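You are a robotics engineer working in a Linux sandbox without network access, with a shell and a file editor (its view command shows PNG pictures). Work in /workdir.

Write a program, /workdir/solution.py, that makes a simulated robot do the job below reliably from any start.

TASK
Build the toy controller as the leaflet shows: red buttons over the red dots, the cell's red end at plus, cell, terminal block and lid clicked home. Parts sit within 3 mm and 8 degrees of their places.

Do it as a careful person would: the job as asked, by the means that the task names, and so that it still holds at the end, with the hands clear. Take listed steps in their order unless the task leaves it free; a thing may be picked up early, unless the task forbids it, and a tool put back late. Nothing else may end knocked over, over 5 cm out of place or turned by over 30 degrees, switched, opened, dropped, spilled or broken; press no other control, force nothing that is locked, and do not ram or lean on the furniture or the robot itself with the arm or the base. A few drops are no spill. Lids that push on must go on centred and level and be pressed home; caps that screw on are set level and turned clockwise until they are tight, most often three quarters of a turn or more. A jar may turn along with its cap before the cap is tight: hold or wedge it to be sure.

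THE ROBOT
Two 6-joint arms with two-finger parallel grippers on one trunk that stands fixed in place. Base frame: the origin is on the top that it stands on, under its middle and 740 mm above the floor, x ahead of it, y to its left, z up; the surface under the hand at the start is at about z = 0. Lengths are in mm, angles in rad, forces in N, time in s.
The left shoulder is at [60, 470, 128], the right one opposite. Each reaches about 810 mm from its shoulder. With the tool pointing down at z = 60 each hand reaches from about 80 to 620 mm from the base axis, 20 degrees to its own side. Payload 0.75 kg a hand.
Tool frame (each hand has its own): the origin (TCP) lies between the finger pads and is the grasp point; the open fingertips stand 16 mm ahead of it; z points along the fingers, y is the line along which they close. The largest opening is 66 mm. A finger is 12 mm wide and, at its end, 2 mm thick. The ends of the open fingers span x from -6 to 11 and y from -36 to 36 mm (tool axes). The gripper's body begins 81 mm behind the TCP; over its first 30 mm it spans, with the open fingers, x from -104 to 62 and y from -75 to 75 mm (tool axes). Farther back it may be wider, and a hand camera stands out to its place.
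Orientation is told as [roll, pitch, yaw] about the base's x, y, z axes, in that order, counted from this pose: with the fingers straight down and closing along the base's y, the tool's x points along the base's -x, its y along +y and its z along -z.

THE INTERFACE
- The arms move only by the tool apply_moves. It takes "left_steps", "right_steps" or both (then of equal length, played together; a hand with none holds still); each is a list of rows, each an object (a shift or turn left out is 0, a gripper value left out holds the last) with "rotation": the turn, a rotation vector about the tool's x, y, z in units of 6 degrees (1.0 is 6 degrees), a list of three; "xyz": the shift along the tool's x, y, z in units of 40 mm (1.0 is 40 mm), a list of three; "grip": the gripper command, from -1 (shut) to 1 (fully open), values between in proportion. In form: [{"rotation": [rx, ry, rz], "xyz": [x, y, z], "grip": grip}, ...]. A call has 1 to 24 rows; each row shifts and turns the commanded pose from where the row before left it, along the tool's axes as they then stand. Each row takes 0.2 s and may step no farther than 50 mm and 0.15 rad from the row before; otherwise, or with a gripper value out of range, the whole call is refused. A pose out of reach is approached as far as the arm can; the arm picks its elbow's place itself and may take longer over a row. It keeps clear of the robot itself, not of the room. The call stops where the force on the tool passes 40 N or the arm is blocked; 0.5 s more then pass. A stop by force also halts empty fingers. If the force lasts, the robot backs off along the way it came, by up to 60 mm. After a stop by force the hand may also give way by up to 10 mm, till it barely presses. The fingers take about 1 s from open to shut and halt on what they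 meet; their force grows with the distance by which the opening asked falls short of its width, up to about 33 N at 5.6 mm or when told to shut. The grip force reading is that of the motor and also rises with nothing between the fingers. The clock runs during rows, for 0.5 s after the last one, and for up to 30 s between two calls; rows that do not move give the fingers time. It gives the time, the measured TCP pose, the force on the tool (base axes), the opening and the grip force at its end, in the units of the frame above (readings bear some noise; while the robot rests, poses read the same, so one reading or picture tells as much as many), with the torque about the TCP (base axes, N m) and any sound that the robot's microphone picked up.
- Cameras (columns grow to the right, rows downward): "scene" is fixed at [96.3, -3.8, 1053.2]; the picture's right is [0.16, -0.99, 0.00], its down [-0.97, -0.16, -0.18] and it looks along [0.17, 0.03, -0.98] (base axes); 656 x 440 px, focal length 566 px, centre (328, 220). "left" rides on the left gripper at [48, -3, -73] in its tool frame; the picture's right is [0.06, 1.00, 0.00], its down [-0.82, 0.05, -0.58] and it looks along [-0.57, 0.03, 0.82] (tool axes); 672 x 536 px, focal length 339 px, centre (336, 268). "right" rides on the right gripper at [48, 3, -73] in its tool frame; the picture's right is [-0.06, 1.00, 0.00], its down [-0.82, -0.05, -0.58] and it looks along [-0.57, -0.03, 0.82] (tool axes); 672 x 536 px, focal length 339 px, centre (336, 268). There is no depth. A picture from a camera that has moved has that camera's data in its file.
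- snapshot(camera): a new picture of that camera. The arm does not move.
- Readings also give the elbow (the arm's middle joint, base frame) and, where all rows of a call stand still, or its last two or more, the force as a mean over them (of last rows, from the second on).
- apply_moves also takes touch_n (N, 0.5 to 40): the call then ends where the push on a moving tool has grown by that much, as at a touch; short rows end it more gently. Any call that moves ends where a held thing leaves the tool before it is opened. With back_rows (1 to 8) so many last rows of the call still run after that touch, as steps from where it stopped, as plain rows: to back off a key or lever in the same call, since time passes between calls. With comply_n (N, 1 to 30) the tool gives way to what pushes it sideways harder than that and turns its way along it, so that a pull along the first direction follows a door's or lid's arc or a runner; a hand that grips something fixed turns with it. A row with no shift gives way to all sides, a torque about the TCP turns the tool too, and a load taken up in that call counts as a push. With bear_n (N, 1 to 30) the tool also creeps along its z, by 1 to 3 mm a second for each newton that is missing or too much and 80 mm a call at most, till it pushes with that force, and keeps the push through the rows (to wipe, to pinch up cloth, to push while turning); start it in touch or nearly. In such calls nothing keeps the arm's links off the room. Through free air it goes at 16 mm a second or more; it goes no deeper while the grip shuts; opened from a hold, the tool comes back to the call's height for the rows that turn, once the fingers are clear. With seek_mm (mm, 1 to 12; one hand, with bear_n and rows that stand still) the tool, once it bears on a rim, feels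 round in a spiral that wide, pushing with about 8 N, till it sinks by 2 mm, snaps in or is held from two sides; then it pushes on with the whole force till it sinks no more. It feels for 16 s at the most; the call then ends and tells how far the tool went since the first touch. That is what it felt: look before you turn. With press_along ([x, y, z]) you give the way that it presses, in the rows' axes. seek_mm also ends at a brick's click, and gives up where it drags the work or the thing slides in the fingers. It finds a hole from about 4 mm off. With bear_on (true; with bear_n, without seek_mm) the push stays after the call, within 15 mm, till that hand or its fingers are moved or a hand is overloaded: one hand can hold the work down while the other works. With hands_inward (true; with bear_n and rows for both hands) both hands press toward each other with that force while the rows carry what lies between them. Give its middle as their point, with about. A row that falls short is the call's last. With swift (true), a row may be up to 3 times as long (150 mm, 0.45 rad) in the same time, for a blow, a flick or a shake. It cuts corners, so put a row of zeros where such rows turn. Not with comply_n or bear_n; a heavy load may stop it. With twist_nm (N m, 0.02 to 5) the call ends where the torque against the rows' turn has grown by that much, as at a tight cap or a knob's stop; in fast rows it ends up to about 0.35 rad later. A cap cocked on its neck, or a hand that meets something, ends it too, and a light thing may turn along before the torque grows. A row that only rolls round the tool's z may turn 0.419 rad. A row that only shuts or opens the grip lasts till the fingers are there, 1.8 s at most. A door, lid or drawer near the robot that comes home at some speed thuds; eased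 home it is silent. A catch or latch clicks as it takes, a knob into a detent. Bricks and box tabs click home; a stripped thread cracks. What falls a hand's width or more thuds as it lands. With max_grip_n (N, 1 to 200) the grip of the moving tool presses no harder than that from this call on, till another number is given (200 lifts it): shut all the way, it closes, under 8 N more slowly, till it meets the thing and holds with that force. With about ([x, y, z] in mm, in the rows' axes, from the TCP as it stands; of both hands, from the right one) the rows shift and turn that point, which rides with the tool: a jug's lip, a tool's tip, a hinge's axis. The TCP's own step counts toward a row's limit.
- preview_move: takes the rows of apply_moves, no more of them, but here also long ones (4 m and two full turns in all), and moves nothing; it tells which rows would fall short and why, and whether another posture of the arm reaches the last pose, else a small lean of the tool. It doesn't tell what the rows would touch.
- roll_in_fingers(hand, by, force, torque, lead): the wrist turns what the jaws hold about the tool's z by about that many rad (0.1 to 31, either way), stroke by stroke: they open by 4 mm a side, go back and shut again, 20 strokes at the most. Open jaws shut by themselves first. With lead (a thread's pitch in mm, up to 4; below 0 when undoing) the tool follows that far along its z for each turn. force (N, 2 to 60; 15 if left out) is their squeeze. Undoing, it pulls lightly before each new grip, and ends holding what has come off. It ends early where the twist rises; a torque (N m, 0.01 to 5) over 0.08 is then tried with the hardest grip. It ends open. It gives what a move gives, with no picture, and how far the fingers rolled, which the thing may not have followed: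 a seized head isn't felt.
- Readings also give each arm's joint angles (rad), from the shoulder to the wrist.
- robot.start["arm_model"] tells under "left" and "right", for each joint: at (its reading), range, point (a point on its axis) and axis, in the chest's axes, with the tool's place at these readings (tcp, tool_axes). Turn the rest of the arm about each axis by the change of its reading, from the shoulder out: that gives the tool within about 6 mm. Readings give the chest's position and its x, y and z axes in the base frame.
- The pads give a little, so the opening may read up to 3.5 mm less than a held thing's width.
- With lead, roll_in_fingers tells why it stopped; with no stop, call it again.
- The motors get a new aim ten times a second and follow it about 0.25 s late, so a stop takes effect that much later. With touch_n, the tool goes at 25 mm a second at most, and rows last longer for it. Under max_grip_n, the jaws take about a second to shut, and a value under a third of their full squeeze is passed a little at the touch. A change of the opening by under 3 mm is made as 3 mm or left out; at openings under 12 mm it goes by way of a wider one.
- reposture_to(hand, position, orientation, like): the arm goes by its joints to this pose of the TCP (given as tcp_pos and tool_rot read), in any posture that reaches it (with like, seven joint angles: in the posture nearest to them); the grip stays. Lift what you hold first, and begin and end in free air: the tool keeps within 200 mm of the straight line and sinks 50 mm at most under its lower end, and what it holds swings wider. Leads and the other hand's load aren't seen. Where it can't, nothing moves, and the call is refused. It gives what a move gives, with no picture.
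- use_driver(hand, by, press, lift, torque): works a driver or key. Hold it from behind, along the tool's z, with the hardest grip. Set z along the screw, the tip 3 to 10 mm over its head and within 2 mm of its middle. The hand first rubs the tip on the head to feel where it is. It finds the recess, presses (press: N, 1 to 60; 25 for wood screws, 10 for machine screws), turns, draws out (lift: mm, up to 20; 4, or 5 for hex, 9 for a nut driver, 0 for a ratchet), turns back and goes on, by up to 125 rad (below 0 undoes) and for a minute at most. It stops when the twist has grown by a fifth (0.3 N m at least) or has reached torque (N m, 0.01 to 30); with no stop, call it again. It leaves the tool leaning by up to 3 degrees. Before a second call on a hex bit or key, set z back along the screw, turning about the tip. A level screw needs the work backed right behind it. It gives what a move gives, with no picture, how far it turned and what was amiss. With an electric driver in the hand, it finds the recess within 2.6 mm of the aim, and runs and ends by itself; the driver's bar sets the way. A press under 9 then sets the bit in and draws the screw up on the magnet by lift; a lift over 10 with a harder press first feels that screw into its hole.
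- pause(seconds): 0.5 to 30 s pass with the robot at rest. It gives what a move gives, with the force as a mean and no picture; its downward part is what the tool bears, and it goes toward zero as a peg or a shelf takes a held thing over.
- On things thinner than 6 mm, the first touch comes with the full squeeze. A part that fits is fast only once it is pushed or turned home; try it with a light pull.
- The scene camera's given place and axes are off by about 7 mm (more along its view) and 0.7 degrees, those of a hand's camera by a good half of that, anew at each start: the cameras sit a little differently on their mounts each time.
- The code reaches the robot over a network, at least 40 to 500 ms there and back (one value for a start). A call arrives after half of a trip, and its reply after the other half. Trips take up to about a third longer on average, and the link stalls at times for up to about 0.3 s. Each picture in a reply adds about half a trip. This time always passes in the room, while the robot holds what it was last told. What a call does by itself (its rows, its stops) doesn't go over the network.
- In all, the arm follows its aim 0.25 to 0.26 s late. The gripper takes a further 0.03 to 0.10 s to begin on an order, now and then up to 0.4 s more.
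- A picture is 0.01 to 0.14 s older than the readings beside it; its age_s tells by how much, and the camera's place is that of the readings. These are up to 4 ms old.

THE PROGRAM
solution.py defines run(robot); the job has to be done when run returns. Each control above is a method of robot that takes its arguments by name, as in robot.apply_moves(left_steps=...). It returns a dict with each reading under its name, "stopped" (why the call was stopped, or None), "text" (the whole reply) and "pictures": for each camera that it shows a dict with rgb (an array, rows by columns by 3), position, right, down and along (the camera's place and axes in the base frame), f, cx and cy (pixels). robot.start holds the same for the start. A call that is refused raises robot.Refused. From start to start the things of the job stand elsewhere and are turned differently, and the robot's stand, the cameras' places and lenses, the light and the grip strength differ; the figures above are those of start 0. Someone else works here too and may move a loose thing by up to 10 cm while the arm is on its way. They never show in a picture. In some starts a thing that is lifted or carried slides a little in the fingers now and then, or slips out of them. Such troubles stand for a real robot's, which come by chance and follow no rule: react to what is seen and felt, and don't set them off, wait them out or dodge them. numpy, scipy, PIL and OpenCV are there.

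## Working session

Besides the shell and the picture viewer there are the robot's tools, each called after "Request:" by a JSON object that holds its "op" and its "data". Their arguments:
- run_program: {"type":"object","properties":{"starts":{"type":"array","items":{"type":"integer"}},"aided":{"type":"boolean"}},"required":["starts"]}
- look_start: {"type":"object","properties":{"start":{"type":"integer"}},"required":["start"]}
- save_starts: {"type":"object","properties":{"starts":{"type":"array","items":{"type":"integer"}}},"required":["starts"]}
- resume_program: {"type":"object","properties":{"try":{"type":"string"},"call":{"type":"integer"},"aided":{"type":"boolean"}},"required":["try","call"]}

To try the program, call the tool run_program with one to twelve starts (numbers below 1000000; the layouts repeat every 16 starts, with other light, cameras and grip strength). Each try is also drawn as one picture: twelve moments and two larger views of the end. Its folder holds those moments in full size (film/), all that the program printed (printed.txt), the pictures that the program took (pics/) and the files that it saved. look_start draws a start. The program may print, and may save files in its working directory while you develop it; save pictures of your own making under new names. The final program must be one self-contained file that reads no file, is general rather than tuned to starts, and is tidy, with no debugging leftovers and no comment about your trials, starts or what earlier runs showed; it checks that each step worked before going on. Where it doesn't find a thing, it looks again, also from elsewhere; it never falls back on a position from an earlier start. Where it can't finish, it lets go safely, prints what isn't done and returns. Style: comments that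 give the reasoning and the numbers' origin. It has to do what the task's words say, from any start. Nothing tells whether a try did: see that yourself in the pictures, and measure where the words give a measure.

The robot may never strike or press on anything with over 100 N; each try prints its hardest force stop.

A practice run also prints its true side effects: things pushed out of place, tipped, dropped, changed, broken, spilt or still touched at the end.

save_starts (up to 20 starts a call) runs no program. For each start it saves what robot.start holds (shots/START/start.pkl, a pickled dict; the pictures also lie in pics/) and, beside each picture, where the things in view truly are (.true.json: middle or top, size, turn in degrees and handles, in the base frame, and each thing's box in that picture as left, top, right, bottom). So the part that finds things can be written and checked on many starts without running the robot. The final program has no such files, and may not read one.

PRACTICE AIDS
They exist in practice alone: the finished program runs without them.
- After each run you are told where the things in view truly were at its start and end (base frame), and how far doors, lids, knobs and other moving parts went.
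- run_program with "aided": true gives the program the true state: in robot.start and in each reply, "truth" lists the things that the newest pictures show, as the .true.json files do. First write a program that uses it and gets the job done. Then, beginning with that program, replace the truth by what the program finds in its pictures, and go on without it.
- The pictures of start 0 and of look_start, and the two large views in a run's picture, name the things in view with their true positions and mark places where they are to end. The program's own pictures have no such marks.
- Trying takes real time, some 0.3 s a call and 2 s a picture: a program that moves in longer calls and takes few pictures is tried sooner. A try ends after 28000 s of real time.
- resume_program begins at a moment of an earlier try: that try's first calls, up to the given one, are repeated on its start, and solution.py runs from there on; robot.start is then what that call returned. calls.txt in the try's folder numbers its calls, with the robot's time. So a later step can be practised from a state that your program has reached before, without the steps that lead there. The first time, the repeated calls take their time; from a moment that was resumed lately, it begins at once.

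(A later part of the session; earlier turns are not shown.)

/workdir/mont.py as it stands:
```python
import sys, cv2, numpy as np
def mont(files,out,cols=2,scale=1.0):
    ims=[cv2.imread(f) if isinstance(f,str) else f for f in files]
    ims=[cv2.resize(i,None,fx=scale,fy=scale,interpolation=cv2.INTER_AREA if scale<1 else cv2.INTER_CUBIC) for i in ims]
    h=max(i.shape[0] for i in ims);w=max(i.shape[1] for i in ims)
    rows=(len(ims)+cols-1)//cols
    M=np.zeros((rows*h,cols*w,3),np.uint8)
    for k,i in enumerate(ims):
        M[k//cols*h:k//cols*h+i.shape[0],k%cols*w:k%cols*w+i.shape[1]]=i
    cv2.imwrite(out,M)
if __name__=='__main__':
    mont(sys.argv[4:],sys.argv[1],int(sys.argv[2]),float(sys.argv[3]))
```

View /workdir/v/a.png

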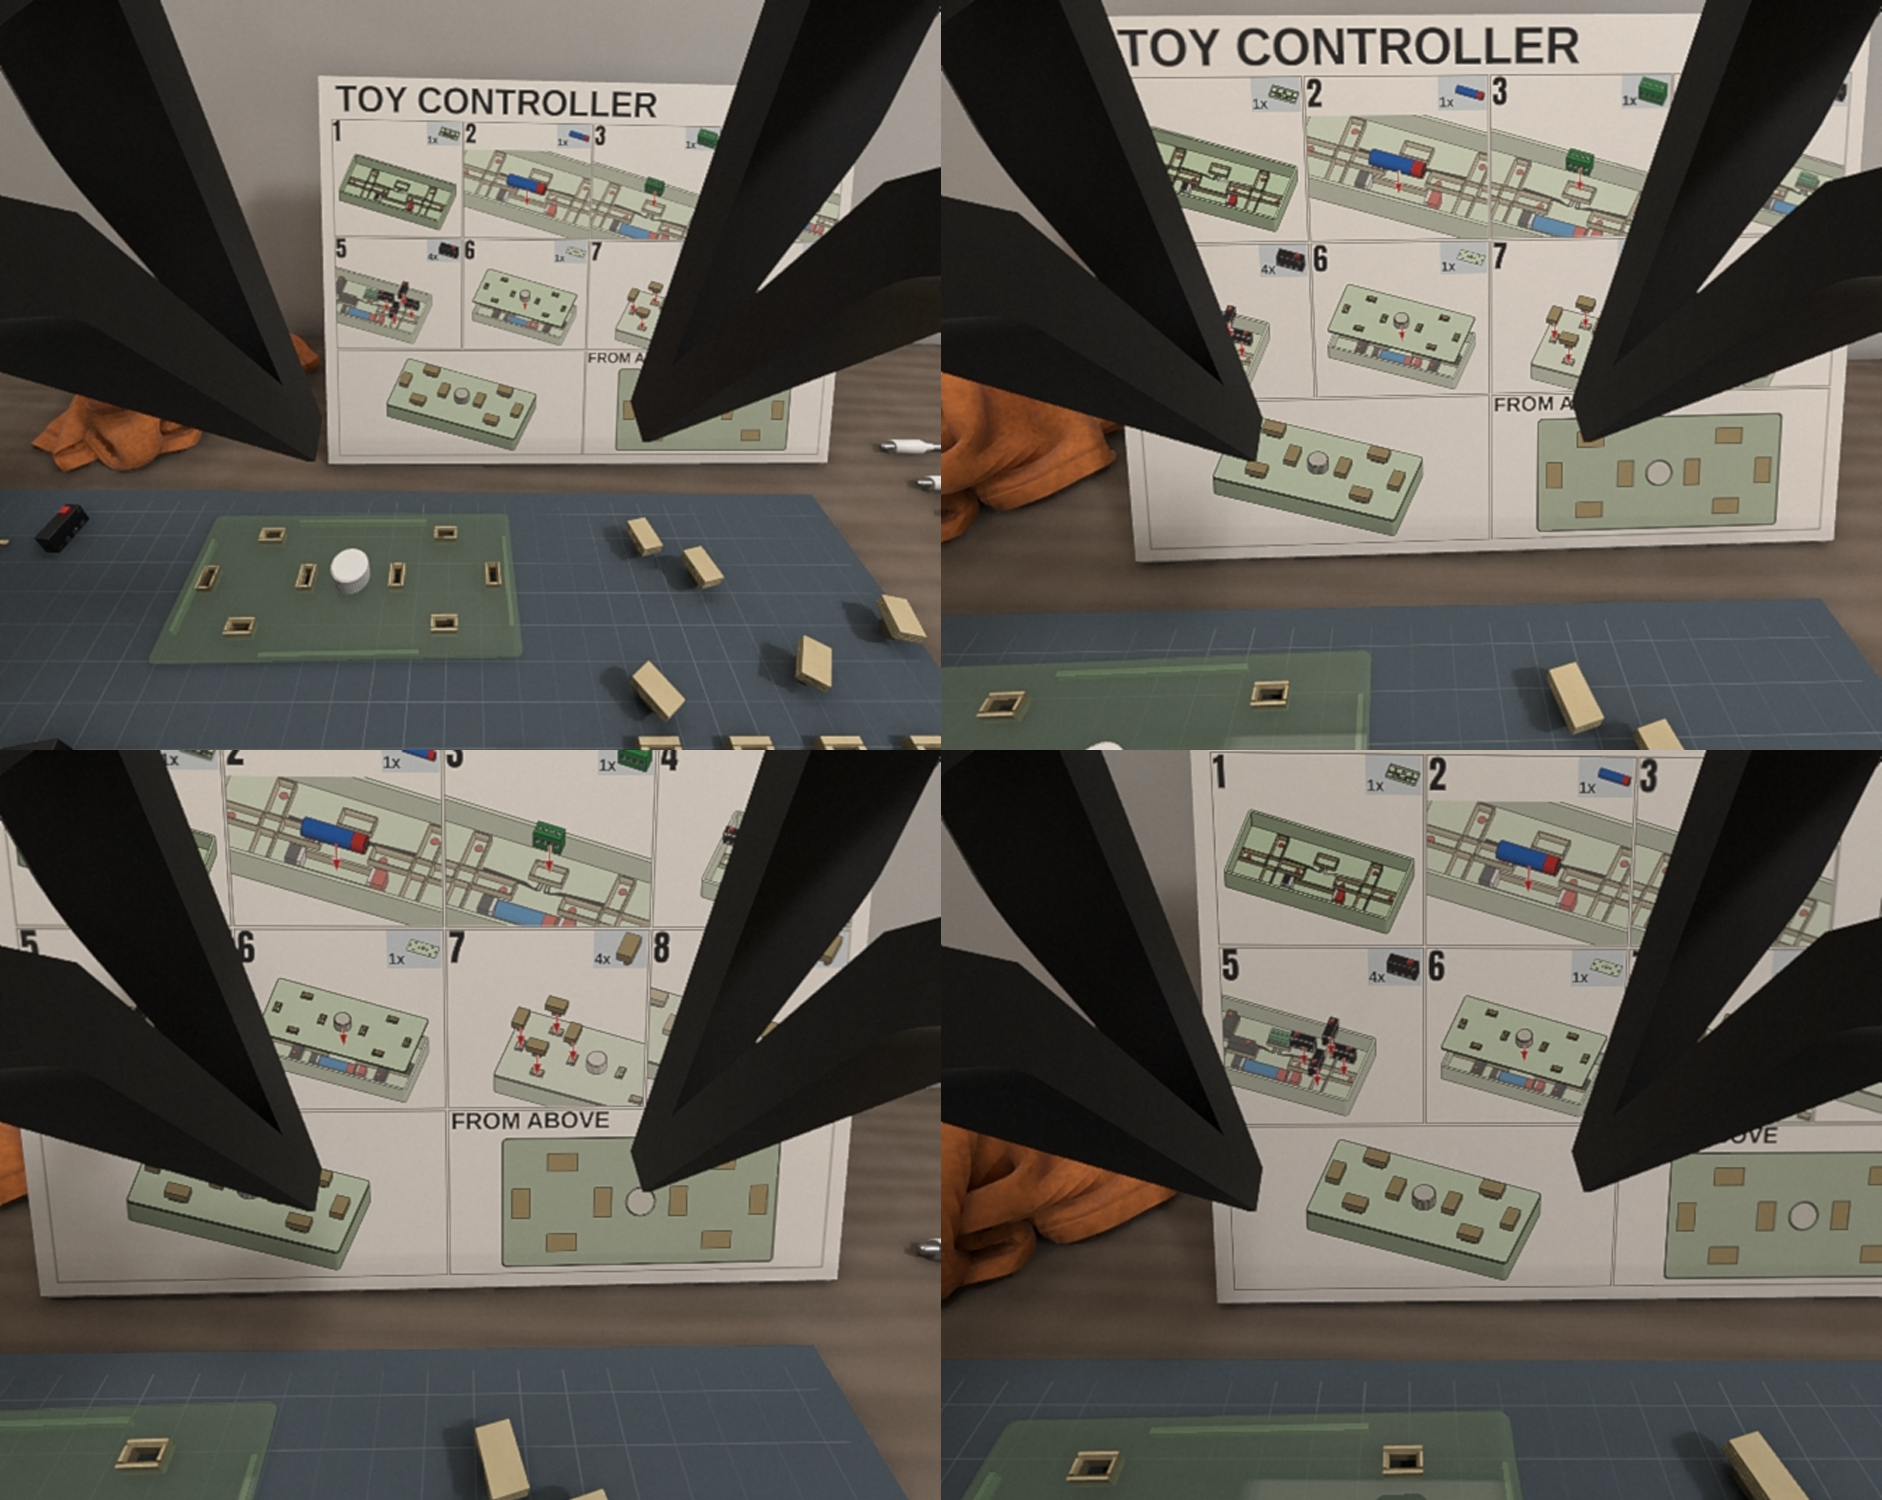

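View /workdir/v/b.png

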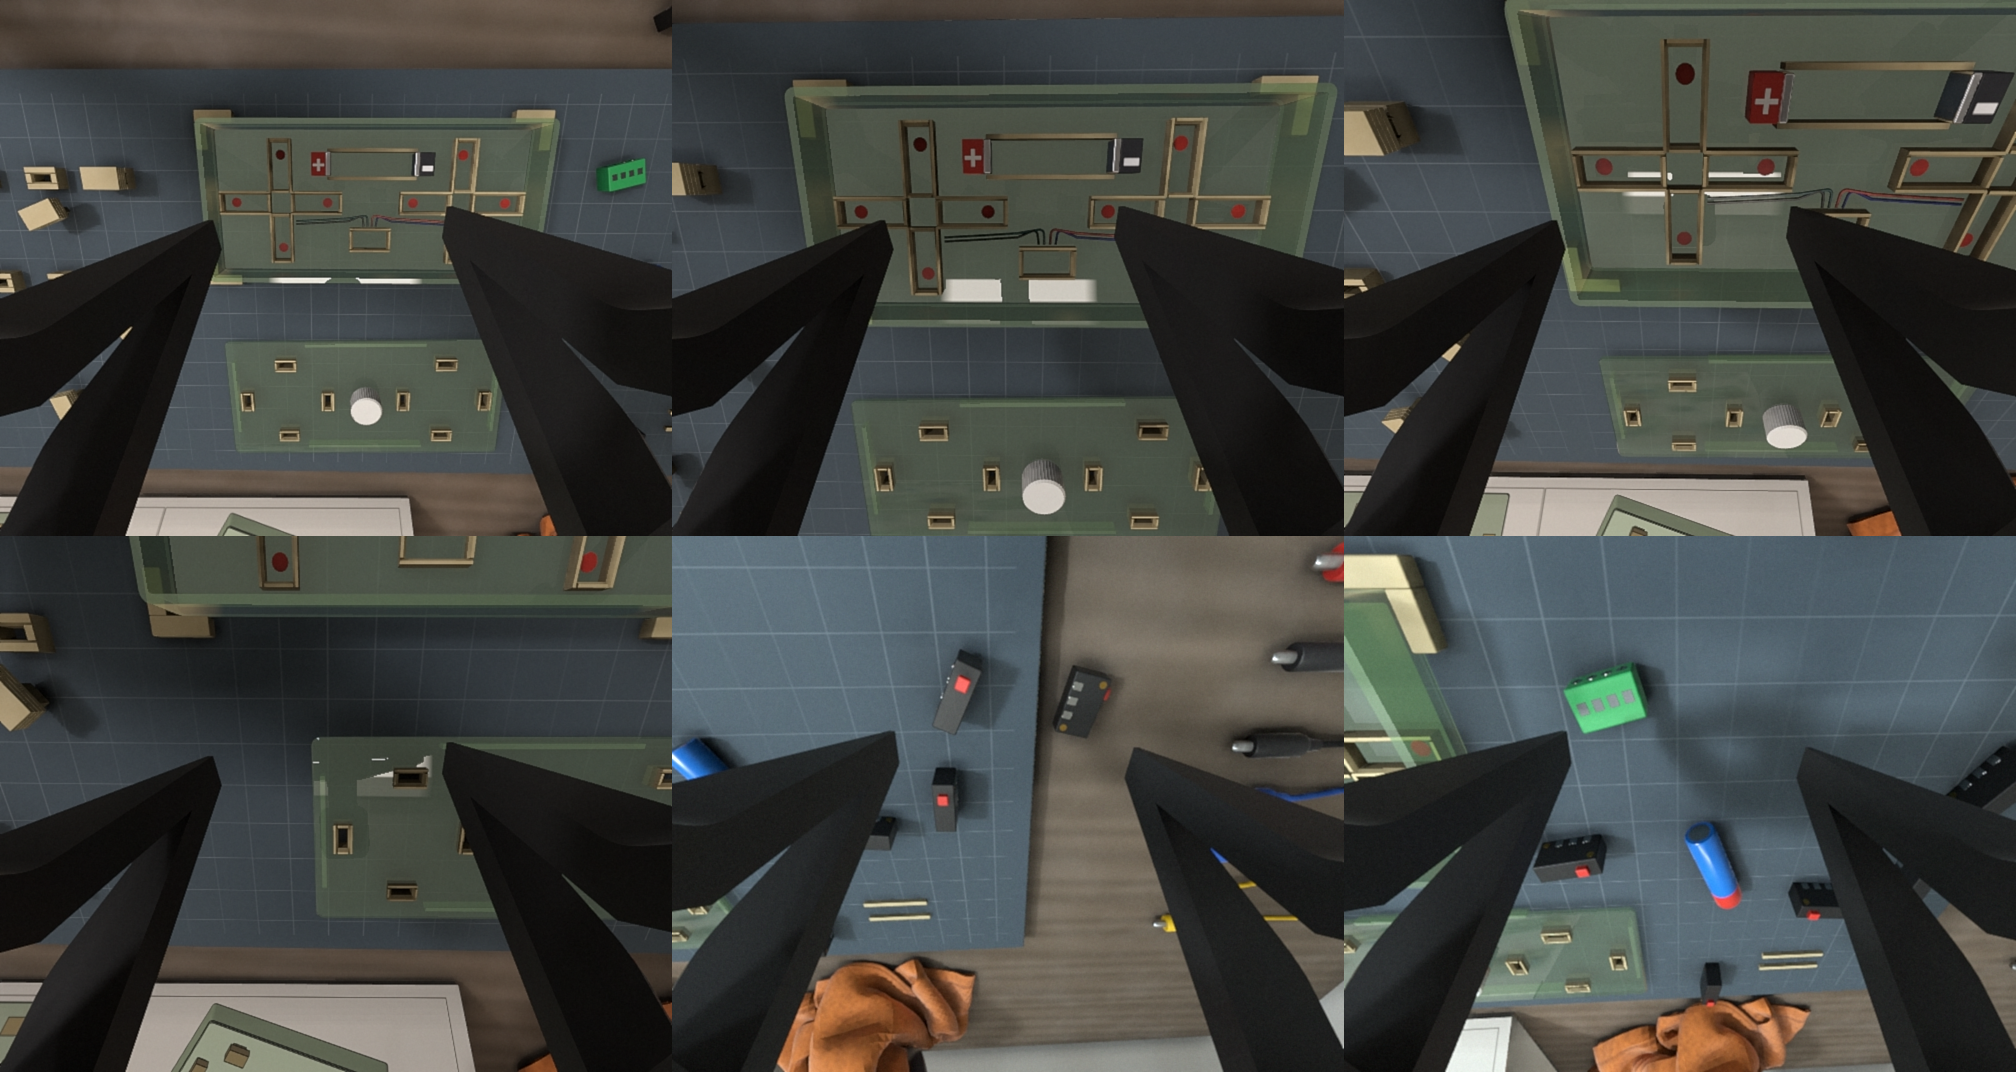

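```bash
cd /workdir
cat > kin.py <<'E'
import numpy as np, pickle, time
from scipy.spatial.transform import Rotation as Rot
R0=np.diag([-1.,1.,-1.])
def Rx(a): c,s=np.cos(a),np.sin(a); return np.array([[1,0,0],[0,c,-s],[0,s,c]])
def Ry(a): c,s=np.cos(a),np.sin(a); return np.array([[c,0,s],[0,1,0],[-s,0,c]])
def Rz(a): c,s=np.cos(a),np.sin(a); return np.array([[c,-s,0],[s,c,0],[0,0,1]])
def T_(R=None,p=(0,0,0)):
    T=np.eye(4)
    if R is not None: T[:3,:3]=R
    T[:3,3]=p; return T
def inv(T): return T_(T[:3,:3].T,-T[:3,:3].T@T[:3,3])
def rpy2R(r): return Rot.from_euler('xyz',r).as_matrix()@R0
def R2rpy(R): return Rot.from_matrix(R@R0).as_euler('xyz')
def rv(R): return Rot.from_matrix(R).as_rotvec()
def rm(v): return Rot.from_rotvec(v).as_matrix()
def pose(rep,h): return T_(rpy2R(rep[h+'_tool_rot']),rep[h+'_tcp_pos'])
SH={'left':np.array([60,470,128.]),'right':np.array([60,-470,128.])}
SG={'left':np.array([-1,1,1,-1,1,-1.]),'right':np.ones(6)}
LO=np.array([-3.054,-1.815,0.035,-3.054,-1.83,-3.054]);HI=np.array([3.054,1.2217,3.106,3.054,2.199,3.054])
def joints(rep,h): return np.delete(np.array(rep[h+'_joint angles']),2)*SG[h]
def fk(h,q,jac=False):
    R1=Rz(q[0]);R2=R1@Ry(q[1]);E=SH[h]+R2@[59.55,0,300];R3=R2@Ry(q[2]);W=E+R3[:,2]*300
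    R4=R3@Rz(q[3]);R5=R4@Ry(q[4]);R6=R5@Rz(q[5]);p=W+R6[:,2]*199.8
    T=T_(R6,p)
    if not jac: return T
    ax=[R1[:,2],R1[:,1],R1[:,1],R3[:,2],R4[:,1],R5[:,2]];pt=[SH[h],SH[h],E,W,W,W]
    return T,np.array([np.r_[np.cross(a,p-o),a] for a,o in zip(ax,pt)]).T
def ik(h,T):
    W=T[:3,3]-199.8*T[:3,2]-SH[h]
    a1=np.arctan2(W[1],W[0]);r=np.hypot(W[0],W[1]);d=np.hypot(r,W[2]);L=np.hypot(59.55,300);off=np.arctan2(59.55,300)
    c=(d*d-L*L-300**2)/(2*L*300)
    if abs(c)>1: return None
    b=np.arccos(c);a2=np.arctan2(r,W[2])-np.arctan2(300*np.sin(b),L+300*np.cos(b))-off;a3=b+off
    M=(Rz(a1)@Ry(a2+a3)).T@T[:3,:3]
    return np.array([a1,a2,a3,np.arctan2(M[1,2],M[0,2]),np.arccos(np.clip(M[2,2],-1,1)),np.arctan2(M[2,1],-M[2,0])])
def ok(h,T,m=0.05):
    q=ik(h,T); return q is not None and (q>LO+m).all() and (q<HI-m).all() and q[2]>0.35
def camT(p): return T_(np.array([p['right'],p['down'],p['along']],float).T,p['position'])
E
cat > xlib.py <<'E'
def row(Ta,Tb,grip=None):
    D=inv(Ta)@Tb
    r={'xyz':(D[:3,3]/40).tolist(),'rotation':(rv(D[:3,:3])/np.radians(6)).tolist()}
    if grip is not None: r['grip']=grip
    return r
class A:
    def __init__(s,robot):
        s.r=robot; s.rep=robot.start; s.log=[]
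        s.cmd={h:pose(s.rep,h) for h in('left','right')}
        s.cam={h:inv(pose(s.rep,h))@camT(s.rep['pictures'][h]) for h in('left','right')}
    def rec(s,h,tag=None,pic=None):
        s.log.append(dict(h=h,tag=tag,cmd=s.cmd[h].copy(),rep={k:v for k,v in s.rep.items() if k not in('pictures','truth')},pic=pic))
    def path(s,h,Ts,grip=None,tag=None,**k):
        rows=[row(a,b,grip) for a,b in zip([s.cmd[h]]+Ts[:-1],Ts)]
        for i in range(0,len(rows),24):
            s.rep=s.r.apply_moves(**{h+'_steps':rows[i:i+24]},**k)
            if s.rep['stopped']: print('STOP',s.rep['stopped'])
        s.cmd[h]=Ts[-1]; s.rec(h,tag)
    def line(s,h,T,step=30,grip=None,tag=None,hold=0,**k):
        Ta=s.cmd[h];v=rv(Ta[:3,:3].T@T[:3,:3]);d=T[:3,3]-Ta[:3,3]
        n=int(max(1,np.ceil(np.linalg.norm(d)/step),np.ceil(np.linalg.norm(v)/0.14)))
        s.path(h,[T_(Ta[:3,:3]@rm(v*i/n),Ta[:3,3]+d*i/n) for i in range(1,n+1)]+[T]*hold,grip,tag,**k)
    def jmove(s,h,T,lift=60,tag=None,grip=None):
        qa=ik(h,s.cmd[h]);qb=ik(h,T)
        n=int(max(4,np.abs(qb-qa).sum()/0.13,np.linalg.norm(T[:3,3]-s.cmd[h][:3,3])/25))+3
        Ts=[]
        for u in np.arange(1,n+1)/n:
            M=fk(h,qa+(qb-qa)*u);M[2,3]+=lift*np.sin(np.pi*u)*(n>8);Ts.append(M)
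        s.path(h,Ts,grip,tag)
    def snap(s,h,tag=None):
        r=s.r.snapshot(camera=h);s.rec(h if h!='scene' else 'left',tag,r['pictures'][h]);return r['pictures'][h]
    def save(s): pickle.dump(s.log,open('log.pkl','wb'))
    def lookpose(s,h,target,yaw,pitch,tipz,v=120):
        R=Rz(np.radians(yaw))@Ry(np.radians(pitch))@R0
        C=T_(R)@s.cam[h];ray=C[:3,:3]@[0,(v-268)/339,1]
        pz=tipz-(R@[0,0,16])[2]
        t=(target[2]-(pz+C[2,3]))/ray[2]
        return T_(R,np.array(target)-ray*t-C[:3,3])
E
cat kin.py xlib.py > solution.py; cat >> solution.py <<'E'
def run(robot):
    t0=time.time()
    a=A(robot)
    a.jmove('right',T_(R0,[300,-300,200]))
    h='left'
    a.jmove(h,T_(R0,[290,40,90]))
    T0=a.cmd[h].copy()
    for ax in range(3):
        for k,d in enumerate([2,4,6,8,10,12,10,8,6,4,2,0,-2,-4,-6,-4,-2,0]):
            T=T0.copy();T[ax,3]+=d;a.line(h,T,tag=('lin',ax,d))
            if k in(5,9,14,17): a.snap(h,('lin',ax,d))
    q0=ik(h,T0)
    for j in range(6):
        for k,d in enumerate([1,2,3,4,3,2,1,0,-1,-2,-1,0]):
            q=q0.copy();q[j]+=d*(0.006 if j<3 else 0.01);a.line(h,fk(h,q),tag=('j',j,d))
            if k in(3,9): a.snap(h,('j',j,d))
    print(time.time()-t0)
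    for i in range(3):
        a.rep=robot.pause(seconds=3);a.rec(h,'pause')
    for tg,yaw,pitch,z in [((295,10,15),0,25,75),((295,50,15),0,0,60),((295,50,15),90,10,60),((295,50,15),-90,20,60),((295,10,15),-90,-15,60),((295,10,15),90,30,60),((295,0,15),160,30,60),((295,0,15),180,0,60),((295,0,15),0,-25,60),
                           ((455,40,15),0,0,55),((455,40,15),-90,10,55),((455,40,15),-90,-25,55),
                           ((313,376,5),0,20,40),((313,376,5),-90,-15,45),((313,376,5),90,-15,45),((303,322,20),-110,-25,45),((303,322,20),70,-25,45),((303,322,20),0,25,45),
                           ((255,165,17),0,25,40),((255,165,17),10,-30,40),((255,165,17),180,-20,45),((255,165,17),-80,-20,45),((348,211,18),-70,10,45)]:
        T=a.lookpose(h,tg,yaw,pitch,z)
        if not ok(h,T): print('skip',tg,yaw,pitch);continue
        a.jmove(h,T);a.snap(h,('look',tg,yaw,pitch))
    for g in (0,-0.5,-0.7,-1):
        a.line(h,a.cmd[h],grip=g,hold=4);a.snap(h,('grip',g))
    a.save();print(time.time()-t0)
E
python3 - <<'E'
import pickle,sys
sys.path.insert(0,'/workdir')
from kin import *
for i in range(16):
    d=pickle.load(open(f'/workdir/shots/{i}/start.pkl','rb'))
    for h in('left','right'):
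        q=joints(d,h);T=pose(d,h);p=d['pictures'][h];C=inv(T)@camT(p)
        print(i,h,(ik(h,T)-q).round(4),C[:3,3].round(1),C[:3,2].round(3),p['f'],p['cx'],p['cy'],p['rgb'].shape)
E
```

```text
0 left [ 0.0008 -0.0007 -0.0012 -0.0002  0.0006 -0.0012] [ 48.1  -2.3 -73.8] [-0.575  0.034  0.818] 339.0 336.0 268.0 (536, 672, 3)
0 right [ 0.0001 -0.0017  0.0015 -0.0009 -0.0006  0.0004] [ 47.2   2.5 -73.4] [-0.574 -0.035  0.818] 339.0 336.0 268.0 (536, 672, 3)
1 left [-0.0002 -0.0001  0.0005  0.0003  0.0008 -0.001 ] [ 48.1  -2.4 -73.8] [-0.575  0.033  0.818] 339.0 336.0 268.0 (536, 672, 3)
1 right [ 0.0023 -0.     -0.002  -0.0013  0.0005 -0.0001] [ 47.4   2.6 -73.6] [-0.574 -0.034  0.819] 339.0 336.0 268.0 (536, 672, 3)
2 left [-0.0007  0.0004 -0.0018 -0.0002 -0.     -0.0026] [ 47.3  -3.1 -74. ] [-0.574  0.035  0.818] 339.0 336.0 268.0 (536, 672, 3)
2 right [-0.0003 -0.0014  0.0014 -0.0008 -0.0005  0.0016] [ 48.1   3.2 -73.7] [-0.573 -0.033  0.819] 339.0 336.0 268.0 (536, 672, 3)
3 left [ 0.0003  0.0004 -0.0002  0.0015 -0.0004 -0.001 ] [ 47.7  -2.5 -73.8] [-0.574  0.036  0.818] 339.0 336.0 268.0 (536, 672, 3)
3 right [-0.0003 -0.0004 -0.     -0.0009 -0.0009 -0.0005] [ 47.3   2.3 -73.6] [-0.574 -0.033  0.819] 339.0 336.0 268.0 (536, 672, 3)
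4 left [ 0.001   0.0007 -0.0008 -0.0018 -0.0006 -0.0011] [ 48.3  -2.4 -73.9] [-0.575  0.035  0.817] 339.0 336.0 268.0 (536, 672, 3)
4 right [-0.0009 -0.0004  0.0019 -0.001  -0.0013  0.0014] [ 47.3   2.5 -73.7] [-0.575 -0.034  0.818] 339.0 336.0 268.0 (536, 672, 3)
5 left [ 0.0004 -0.0008  0.0012  0.0002 -0.     -0.0015] [ 47.9  -3.3 -73.9] [-0.574  0.035  0.818] 339.0 336.0 268.0 (536, 672, 3)
5 right [-0.0001  0.0008 -0.0014 -0.0008  0.0014  0.0009] [ 47.7   3.5 -73.4] [-0.573 -0.034  0.819] 339.0 336.0 268.0 (536, 672, 3)
6 left [-0.0007 -0.0002  0.0011  0.0006 -0.0018 -0.0017] [ 46.9  -2.9 -73.9] [-0.573  0.033  0.819] 339.0 336.0 268.0 (536, 672, 3)
6 right [-0.0013 -0.0001 -0.0006 -0.0013  0.0016  0.0007] [ 48.    2.7 -73.5] [-0.574 -0.034  0.818] 339.0 336.0 268.0 (536, 672, 3)
7 left [-0.0003  0.0002  0.0006  0.0006 -0.0013 -0.0001] [ 48.3  -3.  -73.8] [-0.574  0.034  0.818] 339.0 336.0 268.0 (536, 672, 3)
7 right [-0.0003 -0.0015 -0.0004  0.0003  0.0005 -0.0004] [ 47.1   3.3 -73.4] [-0.575 -0.035  0.818] 339.0 336.0 268.0 (536, 672, 3)
8 left [-0.0006 -0.0014  0.0009  0.0016 -0.0011 -0.0016] [ 48.1  -3.2 -73.8] [-0.573  0.035  0.819] 339.0 336.0 268.0 (536, 672, 3)
8 right [ 0.0005 -0.0008  0.     -0.0014  0.0006  0.0024] [ 47.2   3.5 -73.4] [-0.574 -0.033  0.818] 339.0 336.0 268.0 (536, 672, 3)
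9 left [ 0.0004 -0.0003 -0.0003  0.      0.0011 -0.0015] [ 47.1  -2.8 -74. ] [-0.575  0.032  0.817] 339.0 336.0 268.0 (536, 672, 3)
9 right [-0.0009  0.0008 -0.0008  0.0007 -0.0004 -0.0009] [ 48.    3.  -73.2] [-0.575 -0.035  0.817] 339.0 336.0 268.0 (536, 672, 3)
10 left [-0.0004 -0.0011  0.0011 -0.0001  0.0002 -0.0003] [ 47.6  -2.4 -73.5] [-0.572  0.036  0.819] 339.0 336.0 268.0 (536, 672, 3)
10 right [-0.0002  0.0006 -0.0009  0.0006 -0.0008 -0.0003] [ 47.4   2.4 -73.5] [-0.573 -0.035  0.819] 339.0 336.0 268.0 (536, 672, 3)
11 left [-0.0008 -0.001  -0.0005  0.0008 -0.0001 -0.0017] [ 48.   -3.2 -73.7] [-0.575  0.035  0.817] 339.0 336.0 268.0 (536, 672, 3)
11 right [ 0.0005 -0.0004  0.001  -0.0018 -0.0004  0.0004] [ 47.3   3.3 -73.5] [-0.574 -0.034  0.818] 339.0 336.0 268.0 (536, 672, 3)
12 left [ 0.0014  0.0008 -0.0005 -0.0007  0.0001 -0.0006] [ 47.4  -3.2 -73.9] [-0.575  0.036  0.817] 339.0 336.0 268.0 (536, 672, 3)
12 right [-0.      0.0004 -0.0004 -0.0012  0.0006  0.0007] [ 48.2   2.9 -73.4] [-0.574 -0.032  0.818] 339.0 336.0 268.0 (536, 672, 3)
13 left [ 0.     -0.001   0.0021 -0.0002 -0.0019 -0.0019] [ 47.4  -2.3 -73.8] [-0.575  0.035  0.818] 339.0 336.0 268.0 (536, 672, 3)
13 right [ 0.0001  0.0002 -0.0013 -0.0013  0.0009  0.0001] [ 48.    2.3 -73.4] [-0.575 -0.034  0.818] 339.0 336.0 268.0 (536, 672, 3)
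14 left [ 0.001  -0.0014  0.0005 -0.0003 -0.0015  0.0001] [ 47.4  -2.7 -73.9] [-0.574  0.036  0.818] 339.0 336.0 268.0 (536, 672, 3)
14 right [-0.0004 -0.0005 -0.0005 -0.0008 -0.0002 -0.0004] [ 47.9   2.3 -73.6] [-0.574 -0.034  0.818] 339.0 336.0 268.0 (536, 672, 3)
15 left [-0.001  -0.0004  0.0003  0.001  -0.0018 -0.0009] [ 47.9  -3.1 -73.7] [-0.573  0.035  0.819] 339.0 336.0 268.0 (536, 672, 3)
15 right [ 0.0001 -0.0001 -0.0004 -0.0019 -0.0022 -0.001 ] [ 48.4   3.3 -73.9] [-0.574 -0.035  0.818] 339.0 336.0 268.0 (536, 672, 3)
```

Request:
{"op": "run_program", "data": {"starts": [0]}}

```text
start 0: the program ran to its end; ended at 284 s after 221 calls; force stops 0; side effects: none; picture: runs/004_start0/film.png
truly, at the start (base frame, mm): large micro switch middle [303.0, 322.0, 20.0], turned 154.0 degrees; large micro switch middle [169.0, 199.0, 9.0], turned -59.0 degrees; large micro switch middle [208.0, 250.0, 20.0], turned -80.0 degrees; large micro switch middle [313.0, 376.0, 5.0], turned 166.0 degrees; large micro switch middle [355.0, 312.0, 20.0], turned 177.0 degrees; large micro switch middle [336.0, 147.0, 20.0], turned 100.0 degrees; large micro switch middle [463.0, 216.0, 20.0], turned -5.0 degrees; large micro switch middle [374.0, 269.0, 20.0], turned -96.0 degrees; wooden key pad middle [268.0, -150.0, 21.0], turned -90.0 degrees; wooden key pad middle [290.0, -192.0, 21.0], turned -69.0 degrees; wooden key pad middle [453.0, -174.0, 21.0], turned 14.0 degrees; wooden key pad middle [431.0, -204.0, 21.0], turned -166.0 degrees; wooden key pad middle [399.0, -307.0, 21.0], turned 167.0 degrees; wooden key pad middle [362.0, -153.0, 21.0], turned -145.0 degrees; wooden key pad middle [375.0, -242.0, 21.0], turned 147.0 degrees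; rechargeable cell middle [348.0, 211.0, 18.0], turned 20.0 degrees
truly, at the end (base frame, mm): large micro switch middle [303.0, 322.0, 20.0], turned 154.0 degrees; large micro switch middle [169.0, 199.0, 9.0], turned -59.0 degrees; large micro switch middle [208.0, 250.0, 20.0], turned -80.0 degrees; large micro switch middle [313.0, 376.0, 5.0], turned 166.0 degrees; large micro switch middle [355.0, 312.0, 20.0], turned 177.0 degrees; large micro switch middle [336.0, 147.0, 20.0], turned 100.0 degrees; large micro switch middle [463.0, 216.0, 20.0], turned -5.0 degrees; large micro switch middle [374.0, 269.0, 20.0], turned -96.0 degrees; wooden key pad middle [268.0, -150.0, 21.0], turned -90.0 degrees; wooden key pad middle [290.0, -192.0, 21.0], turned -69.0 degrees; wooden key pad middle [453.0, -174.0, 21.0], turned 14.0 degrees; wooden key pad middle [301.0, -320.0, 21.0], turned -118.0 degrees; wooden key pad middle [431.0, -204.0, 21.0], turned -166.0 degrees; wooden key pad middle [399.0, -307.0, 21.0], turned 167.0 degrees; wooden key pad middle [362.0, -153.0, 21.0], turned -145.0 degrees; wooden key pad middle [375.0, -242.0, 21.0], turned 147.0 degrees
151.8682029247284
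skip (295, 10, 15) 0 25
skip (455, 40, 15) 0 0
skip (455, 40, 15) -90 10
333.52439522743225
```

```bash
cd /workdir; ls runs/004_start0; python3 - <<'E'
import pickle
from kin import *
np.set_printoptions(suppress=True,linewidth=200)
L=pickle.load(open('runs/004_start0/log.pkl','rb'))
h='left'
q0=None
for e in L[1:]:
    if e['tag'] and e['tag'][0]=='look':break
    T=pose(e['rep'],h);qc=ik(h,e['cmd']);q=ik(h,T)
    if q0 is None:q0=qc
    if e['pic'] is not None:
        continue
    _,J=fk(h,q,True);J[:3]/=1000
    tau=-J.T@np.r_[e['rep']['left_ft_force'],e['rep']['left_ft_torque']]
    if e['tag'] and e['tag'][0]=='lin' and e['tag'][1]==1: continue
    if e['tag'] and e['tag'][0]=='j':
        j=e['tag'][1];print(e['tag'],(1e3*(qc-q0))[j].round(),(1e3*(q-q0))[j].round(1),(1e3*(joints(e['rep'],h)-q0))[j].round(0),tau[j].round(2));continue
    print(e['tag'],(T[:3,3]-[290,40,90]).round(1),(1e3*(qc-q0)).round().astype(int),(1e3*(qc-q)).round().astype(int),tau.round(1))
E
```

```text
calls.txt
film
film.png
log.pkl
pics
printed.txt
solution.py
None [2.7 0.4 4.6] [0 0 0 0 0 0] [-2  6  6 -9 -5  0] [ 0.   0.9  0.8  0.   0.1 -0.1]
('lin', 0, 2) [2.7 0.6 1.7] [ 4  3 -6  0  2  4] [ 2  4 -1 -9 -1  4] [ 0.2 -0.1 -1.4  0.1 -1.1 -0. ]
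('lin', 0, 4) [3.  0.3 0.1] [  7   7 -11   0   5   7] [  5   1  -1 -10  -3   8] [-0.  -0.7 -2.4  0.1 -1.6  0.1]
('lin', 0, 6) [ 3.4  0.2 -0.9] [ 11  10 -17   0   7  11] [ 8  2 -6 -8  0 12] [-0.3 -0.8 -2.3 -0.  -1.5  0.1]
('lin', 0, 8) [ 6.1 -0.1 -1.2] [ 14  14 -23   0   9  14] [  7   0  -4 -10   1  13] [-0.2 -1.1 -2.7  0.  -1.6  0.1]
('lin', 0, 10) [ 8.1  0.2 -1.3] [ 18  17 -29   0  12  18] [ 6  0 -5 -8  1 10] [-0.2 -0.5 -2.1  0.  -1.4  0.1]
('lin', 0, 12) [ 9.   0.4 -1.3] [ 21  21 -35   0  14  21] [ 8  3 -9 -8  3 13] [-0.1 -0.7 -2.2  0.  -1.4  0.1]
('lin', 0, 10) [ 9.1  0.3 -1.3] [ 18  17 -29   0  12  18] [ 4 -1 -2 -8  0  9] [-0.1  0.6 -0.4  0.  -0.6  0.1]
('lin', 0, 8) [ 9.2  0.2 -1.3] [ 14  14 -23   0   9  14] [  2  -5   3 -10  -1   7] [ 0.3 -0.1 -0.4  0.2 -0.3  0. ]
('lin', 0, 6) [ 9.3 -0.1 -1.4] [ 11  10 -17   0   7  11] [-2 -8  9 -9 -2  3] [ 0.2  0.7  0.8  0.1  0.3 -0. ]
('lin', 0, 4) [ 7.4  0.  -3.8] [  7   7 -11   0   5   7] [ -3 -13   9  -9  -1   2] [-0.1  0.2  1.4 -0.   0.9 -0. ]
('lin', 0, 2) [ 6.7  0.1 -3.9] [ 4  3 -6  0  2  4] [ -5 -15  12  -9  -2  -1] [ 0.1  0.7  1.6  0.   1.  -0.1]
('lin', 0, 0) [ 4.1  1.  -6.8] [0 0 0 0 0 0] [ -5 -19   8  -9  -1   0] [ 0.2  0.4  2.1  0.   1.5 -0.1]
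('lin', 0, -2) [ 3.2  0.8 -6.8] [-4 -3  6  0 -2 -4] [ -6 -22  14 -10  -6  -2] [-0.1  0.4  2.1 -0.1  1.5 -0.1]
('lin', 0, -4) [ 0.6  0.5 -7.6] [-7 -7 11  0 -4 -7] [ -5 -25  15  -9  -7  -2] [-0.1  0.5  2.4 -0.1  1.6 -0.1]
('lin', 0, -6) [-1.2  0.6 -8.9] [-11 -10  16   0  -7 -11] [ -6 -28  16  -8  -8  -3] [-0.4 -0.   2.5 -0.2  1.9 -0.1]
('lin', 0, -4) [-1.7  1.2 -9.1] [-7 -7 11  0 -4 -7] [ -1 -24   9 -10  -7   2] [ 0.1 -0.8 -0.1  0.   0.4 -0. ]
('lin', 0, -2) [-1.8  1.4 -8.8] [-4 -3  6  0 -2 -4] [  1 -20   4  -8  -6   4] [ 0.3 -1.3 -1.2  0.1 -0.4  0.1]
('lin', 0, 0) [-1.1  0.6 -7.9] [0 0 0 0 0 0] [  5 -18   4  -9  -7   8] [ 0.3 -1.3 -1.3  0.2 -0.4  0.1]
('lin', 2, 2) [ 1.9  0.1 -6.3] [ 0 -2 -4  0  6  0] [  0 -22   9  -9  -3   4] [ 0.  -0.4  0.4 -0.   0.6 -0. ]
('lin', 2, 4) [ 1.   1.8 -6.2] [ 0 -3 -8  0 11  0] [  0 -23   3  -8  -6   3] [-0.  -1.5 -0.9 -0.   0.   0. ]
('lin', 2, 6) [ 0.7  2.3 -5.8] [  0  -5 -12   0  17   0] [  0 -25   1 -10  -5   5] [-0.1 -1.5 -0.8 -0.1  0.1 -0. ]
('lin', 2, 8) [ 1.1  1.9 -4.1] [  0  -7 -16   0  23   0] [  0 -27   3 -10  -5   4] [-0.3 -1.4 -1.  -0.1 -0.1  0. ]
('lin', 2, 10) [ 0.9  2.3 -3.7] [  0  -8 -20   0  29   0] [  0 -28  -1  -9  -2   3] [-0.  -1.3 -0.7 -0.   0.1  0. ]
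('lin', 2, 12) [ 1.2  1.6 -0.8] [  0 -10 -25   0  34   0] [  0 -29   4  -8  -5   3] [-0.1 -1.5 -1.1 -0.1 -0.1 -0. ]
('lin', 2, 10) [ 1.4  0.8 -0.6] [  0  -8 -20   0  29   0] [  0 -27   8  -8  -7   4] [-0.2 -0.6  0.5 -0.1  0.6 -0. ]
('lin', 2, 8) [ 1.8  0.3 -1.4] [  0  -7 -16   0  23   0] [  0 -25  10  -9  -6   4] [0.2 0.1 2.2 0.  1.6 0. ]
('lin', 2, 6) [ 2.1 -0.2 -1.4] [  0  -5 -12   0  17   0] [  0 -22  12  -9  -7   4] [ 0.3  0.3  2.2  0.1  1.6 -0. ]
('lin', 2, 4) [ 2.   0.2 -3.1] [ 0 -3 -8  0 11  0] [  0 -21  10  -9  -6   4] [ 0.   0.4  1.9  0.   1.3 -0. ]
('lin', 2, 2) [ 2.2 -0.1 -3.6] [ 0 -2 -4  0  6  0] [  0 -18  11 -10  -6   4] [ 0.4  0.3  1.7  0.1  1.2 -0. ]
('lin', 2, 0) [ 2.2 -0.9 -4.3] [0 0 0 0 0 0] [  0 -17  14  -8  -7   4] [ 0.3  0.3  1.5  0.1  1.  -0. ]
('lin', 2, -2) [ 1.9 -0.5 -6.3] [ 0  2  4  0 -6  0] [  0 -15  11  -9  -5   5] [-0.   0.5  1.5 -0.1  0.9 -0. ]
('lin', 2, -4) [ 2.1 -0.8 -6.4] [  0   4   8   0 -11   0] [  0 -13  14  -8  -8   4] [-0.2  0.5  0.9 -0.1  0.4 -0. ]
('lin', 2, -6) [ 2.4 -1.5 -6.6] [  0   5  12   0 -17   0] [  0 -12  18  -8 -10   4] [ 0.   0.8  1.1 -0.   0.5  0. ]
('lin', 2, -4) [ 2.4 -1.4 -6.8] [  0   4   8   0 -11   0] [  0 -14  13  -8  -3   4] [-0.1  0.3  1.2 -0.1  0.8  0. ]
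('lin', 2, -2) [ 2.  -0.4 -7. ] [ 0  2  4  0 -6  0] [  0 -15   8  -8  -1   4] [0.3 0.1 0.5 0.1 0.4 0. ]
('lin', 2, 0) [ 1.8  0.1 -7.1] [0 0 0 0 0 0] [  0 -18   6 -10  -1   5] [ 0.5 -0.5  0.3  0.2  0.5  0. ]
('j', 0, 1) 6.0 1.0 1.0 0.19
('j', 0, 2) 12.0 7.6 8.0 0.13
('j', 0, 3) 18.0 10.9 12.0 0.32
('j', 0, 4) 24.0 18.5 19.0 -0.01
('j', 0, 3) 18.0 18.3 19.0 0.17
('j', 0, 2) 12.0 17.4 17.0 -0.31
('j', 0, 1) 6.0 10.8 12.0 -0.02
('j', 0, 0) 0.0 7.3 8.0 -0.07
('j', 0, -1) -6.0 0.9 1.0 0.18
('j', 0, -2) -12.0 -5.6 -6.0 0.49
('j', 0, -1) -6.0 -5.9 -6.0 -0.06
('j', 0, 0) 0.0 -3.4 -2.0 -0.38
('j', 1, 1) 6.0 14.6 15.0 -0.49
('j', 1, 2) 12.0 14.6 15.0 -0.42
('j', 1, 3) 18.0 17.4 18.0 0.34
('j', 1, 4) 24.0 20.8 22.0 0.52
('j', 1, 3) 18.0 23.1 22.0 -0.21
('j', 1, 2) 12.0 23.5 22.0 -0.92
('j', 1, 1) 6.0 23.3 22.0 -0.33
('j', 1, 0) 0.0 21.4 22.0 -0.63
('j', 1, -1) -6.0 21.1 22.0 -1.59
('j', 1, -2) -12.0 18.3 20.0 -0.7
('j', 1, -1) -6.0 17.3 20.0 0.02
('j', 1, 0) 0.0 19.9 18.0 0.17
('j', 2, 1) 6.0 -7.2 -6.0 1.65
('j', 2, 2) 12.0 -2.9 -4.0 1.1
('j', 2, 3) 18.0 5.3 3.0 1.63
('j', 2, 4) 24.0 7.3 8.0 1.14
('j', 2, 3) 18.0 9.1 8.0 -0.91
('j', 2, 2) 12.0 6.9 6.0 -1.62
('j', 2, 1) 6.0 4.0 5.0 0.69
('j', 2, 0) -0.0 -0.6 1.0 -1.5
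('j', 2, -1) -6.0 -3.9 -4.0 -1.17
('j', 2, -2) -12.0 -13.1 -14.0 -1.6
('j', 2, -1) -6.0 -14.1 -14.0 0.53
('j', 2, 0) -0.0 -14.8 -14.0 1.48
('j', 3, 1) 10.0 17.8 17.0 0.14
('j', 3, 2) 20.0 24.6 23.0 0.08
('j', 3, 3) 30.0 32.7 33.0 0.22
('j', 3, 4) 40.0 41.9 40.0 0.27
('j', 3, 3) 30.0 42.4 42.0 -0.13
('j', 3, 2) 20.0 32.6 31.0 -0.18
('j', 3, 1) 10.0 25.7 24.0 0.04
('j', 3, 0) -0.0 14.2 14.0 -0.12
('j', 3, -1) -10.0 2.6 2.0 -0.02
('j', 3, -2) -20.0 -6.6 -9.0 -0.07
('j', 3, -1) -10.0 -2.4 -3.0 0.14
('j', 3, 0) -0.0 4.0 2.0 -0.04
('j', 4, 1) 10.0 9.6 10.0 0.77
('j', 4, 2) 20.0 15.1 17.0 0.53
('j', 4, 3) 30.0 30.3 29.0 0.11
('j', 4, 4) 40.0 39.9 40.0 0.27
('j', 4, 3) 30.0 35.9 36.0 0.36
('j', 4, 2) 20.0 24.0 26.0 0.53
('j', 4, 1) 10.0 14.9 13.0 0.63
('j', 4, 0) 0.0 8.9 10.0 0.03
('j', 4, -1) -10.0 -9.1 -9.0 1.11
('j', 4, -2) -20.0 -12.1 -13.0 0.28
('j', 4, -1) -10.0 -8.8 -9.0 0.55
('j', 4, 0) 0.0 -0.8 -1.0 0.15
('j', 5, 1) 10.0 2.7 5.0 0.03
('j', 5, 2) 20.0 16.9 17.0 0.05
('j', 5, 3) 30.0 24.9 26.0 0.05
('j', 5, 4) 40.0 29.9 31.0 0.06
('j', 5, 3) 30.0 29.9 31.0 0.02
('j', 5, 2) 20.0 30.2 31.0 -0.07
('j', 5, 1) 10.0 20.1 22.0 -0.09
('j', 5, 0) -0.0 10.5 12.0 -0.08
('j', 5, -1) -10.0 -0.8 -0.0 -0.09
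('j', 5, -2) -20.0 -15.8 -13.0 -0.05
('j', 5, -1) -10.0 -15.9 -13.0 -0.02
('j', 5, 0) -0.0 -11.9 -11.0 0.08
pause [ 1.2  0.1 -3.5] [0 0 0 0 0 0] [  0 -14  11  -7 -10  12] [ 0.4  0.3 -0.3  0.1 -0.4  0. ]
pause [ 1.2  0.  -3.5] [0 0 0 0 0 0] [  0 -14  11  -7 -10  12] [ 0.3 -0.1 -0.4  0.1 -0.2  0.1]
pause [ 1.2 -0.1 -3.5] [0 0 0 0 0 0] [  0 -13  10  -6  -7  13] [ 0.4 -0.  -0.2  0.2 -0.2  0.1]
None [ 26.2   8.4 -11.6] [ 56  25   7   0 -31  56] [  4  -6  19  -6 -13  10] [ 0.5  1.2  0.5  0.3 -0.2  0.1]
```

```bash
cd /workdir; python3 - <<'E'
import pickle,cv2
from mont import mont
L=pickle.load(open('runs/004_start0/log.pkl','rb'))
P=[(i,e) for i,e in enumerate(L) if e['pic'] is not None and e['tag'][0] in('look','grip')]
for k,(i,e) in enumerate(P):print(k,i,e['tag'],e['rep']['left_opening'])
im=[e['pic']['rgb'][:,:,::-1] for i,e in P]
mont([im[k][0:270,100:572] for k in (0,1,4,7)],'v/a.png',2,2)
mont([im[k][40:200,236:436] for k in (8,9,10,11,12,13,14,15,16,17,18,19)],'v/b.png',4,2.5)
E
```

```text
0 156 ('look', (295, 50, 15), 0, 0) 66.0
1 158 ('look', (295, 50, 15), 90, 10) 66.0
2 160 ('look', (295, 50, 15), -90, 20) 66.0
3 162 ('look', (295, 10, 15), -90, -15) 66.0
4 164 ('look', (295, 10, 15), 90, 30) 66.0
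5 166 ('look', (295, 0, 15), 160, 30) 66.0
6 168 ('look', (295, 0, 15), 180, 0) 66.0
7 170 ('look', (295, 0, 15), 0, -25) 66.0
8 172 ('look', (455, 40, 15), -90, -25) 66.0
9 174 ('look', (313, 376, 5), 0, 20) 66.0
10 176 ('look', (313, 376, 5), -90, -15) 66.0
11 178 ('look', (313, 376, 5), 90, -15) 66.0
12 180 ('look', (303, 322, 20), -110, -25) 66.0
13 182 ('look', (303, 322, 20), 70, -25) 66.0
14 184 ('look', (303, 322, 20), 0, 25) 66.0
15 186 ('look', (255, 165, 17), 0, 25) 66.0
16 188 ('look', (255, 165, 17), 10, -30) 66.0
17 190 ('look', (255, 165, 17), 180, -20) 66.0
18 192 ('look', (255, 165, 17), -80, -20) 66.0
19 194 ('look', (348, 211, 18), -70, 10) 66.0
20 196 ('grip', 0) 33.0
21 198 ('grip', -0.5) 17.0
22 200 ('grip', -0.7) 10.0
23 202 ('grip', -1) 0.0
```

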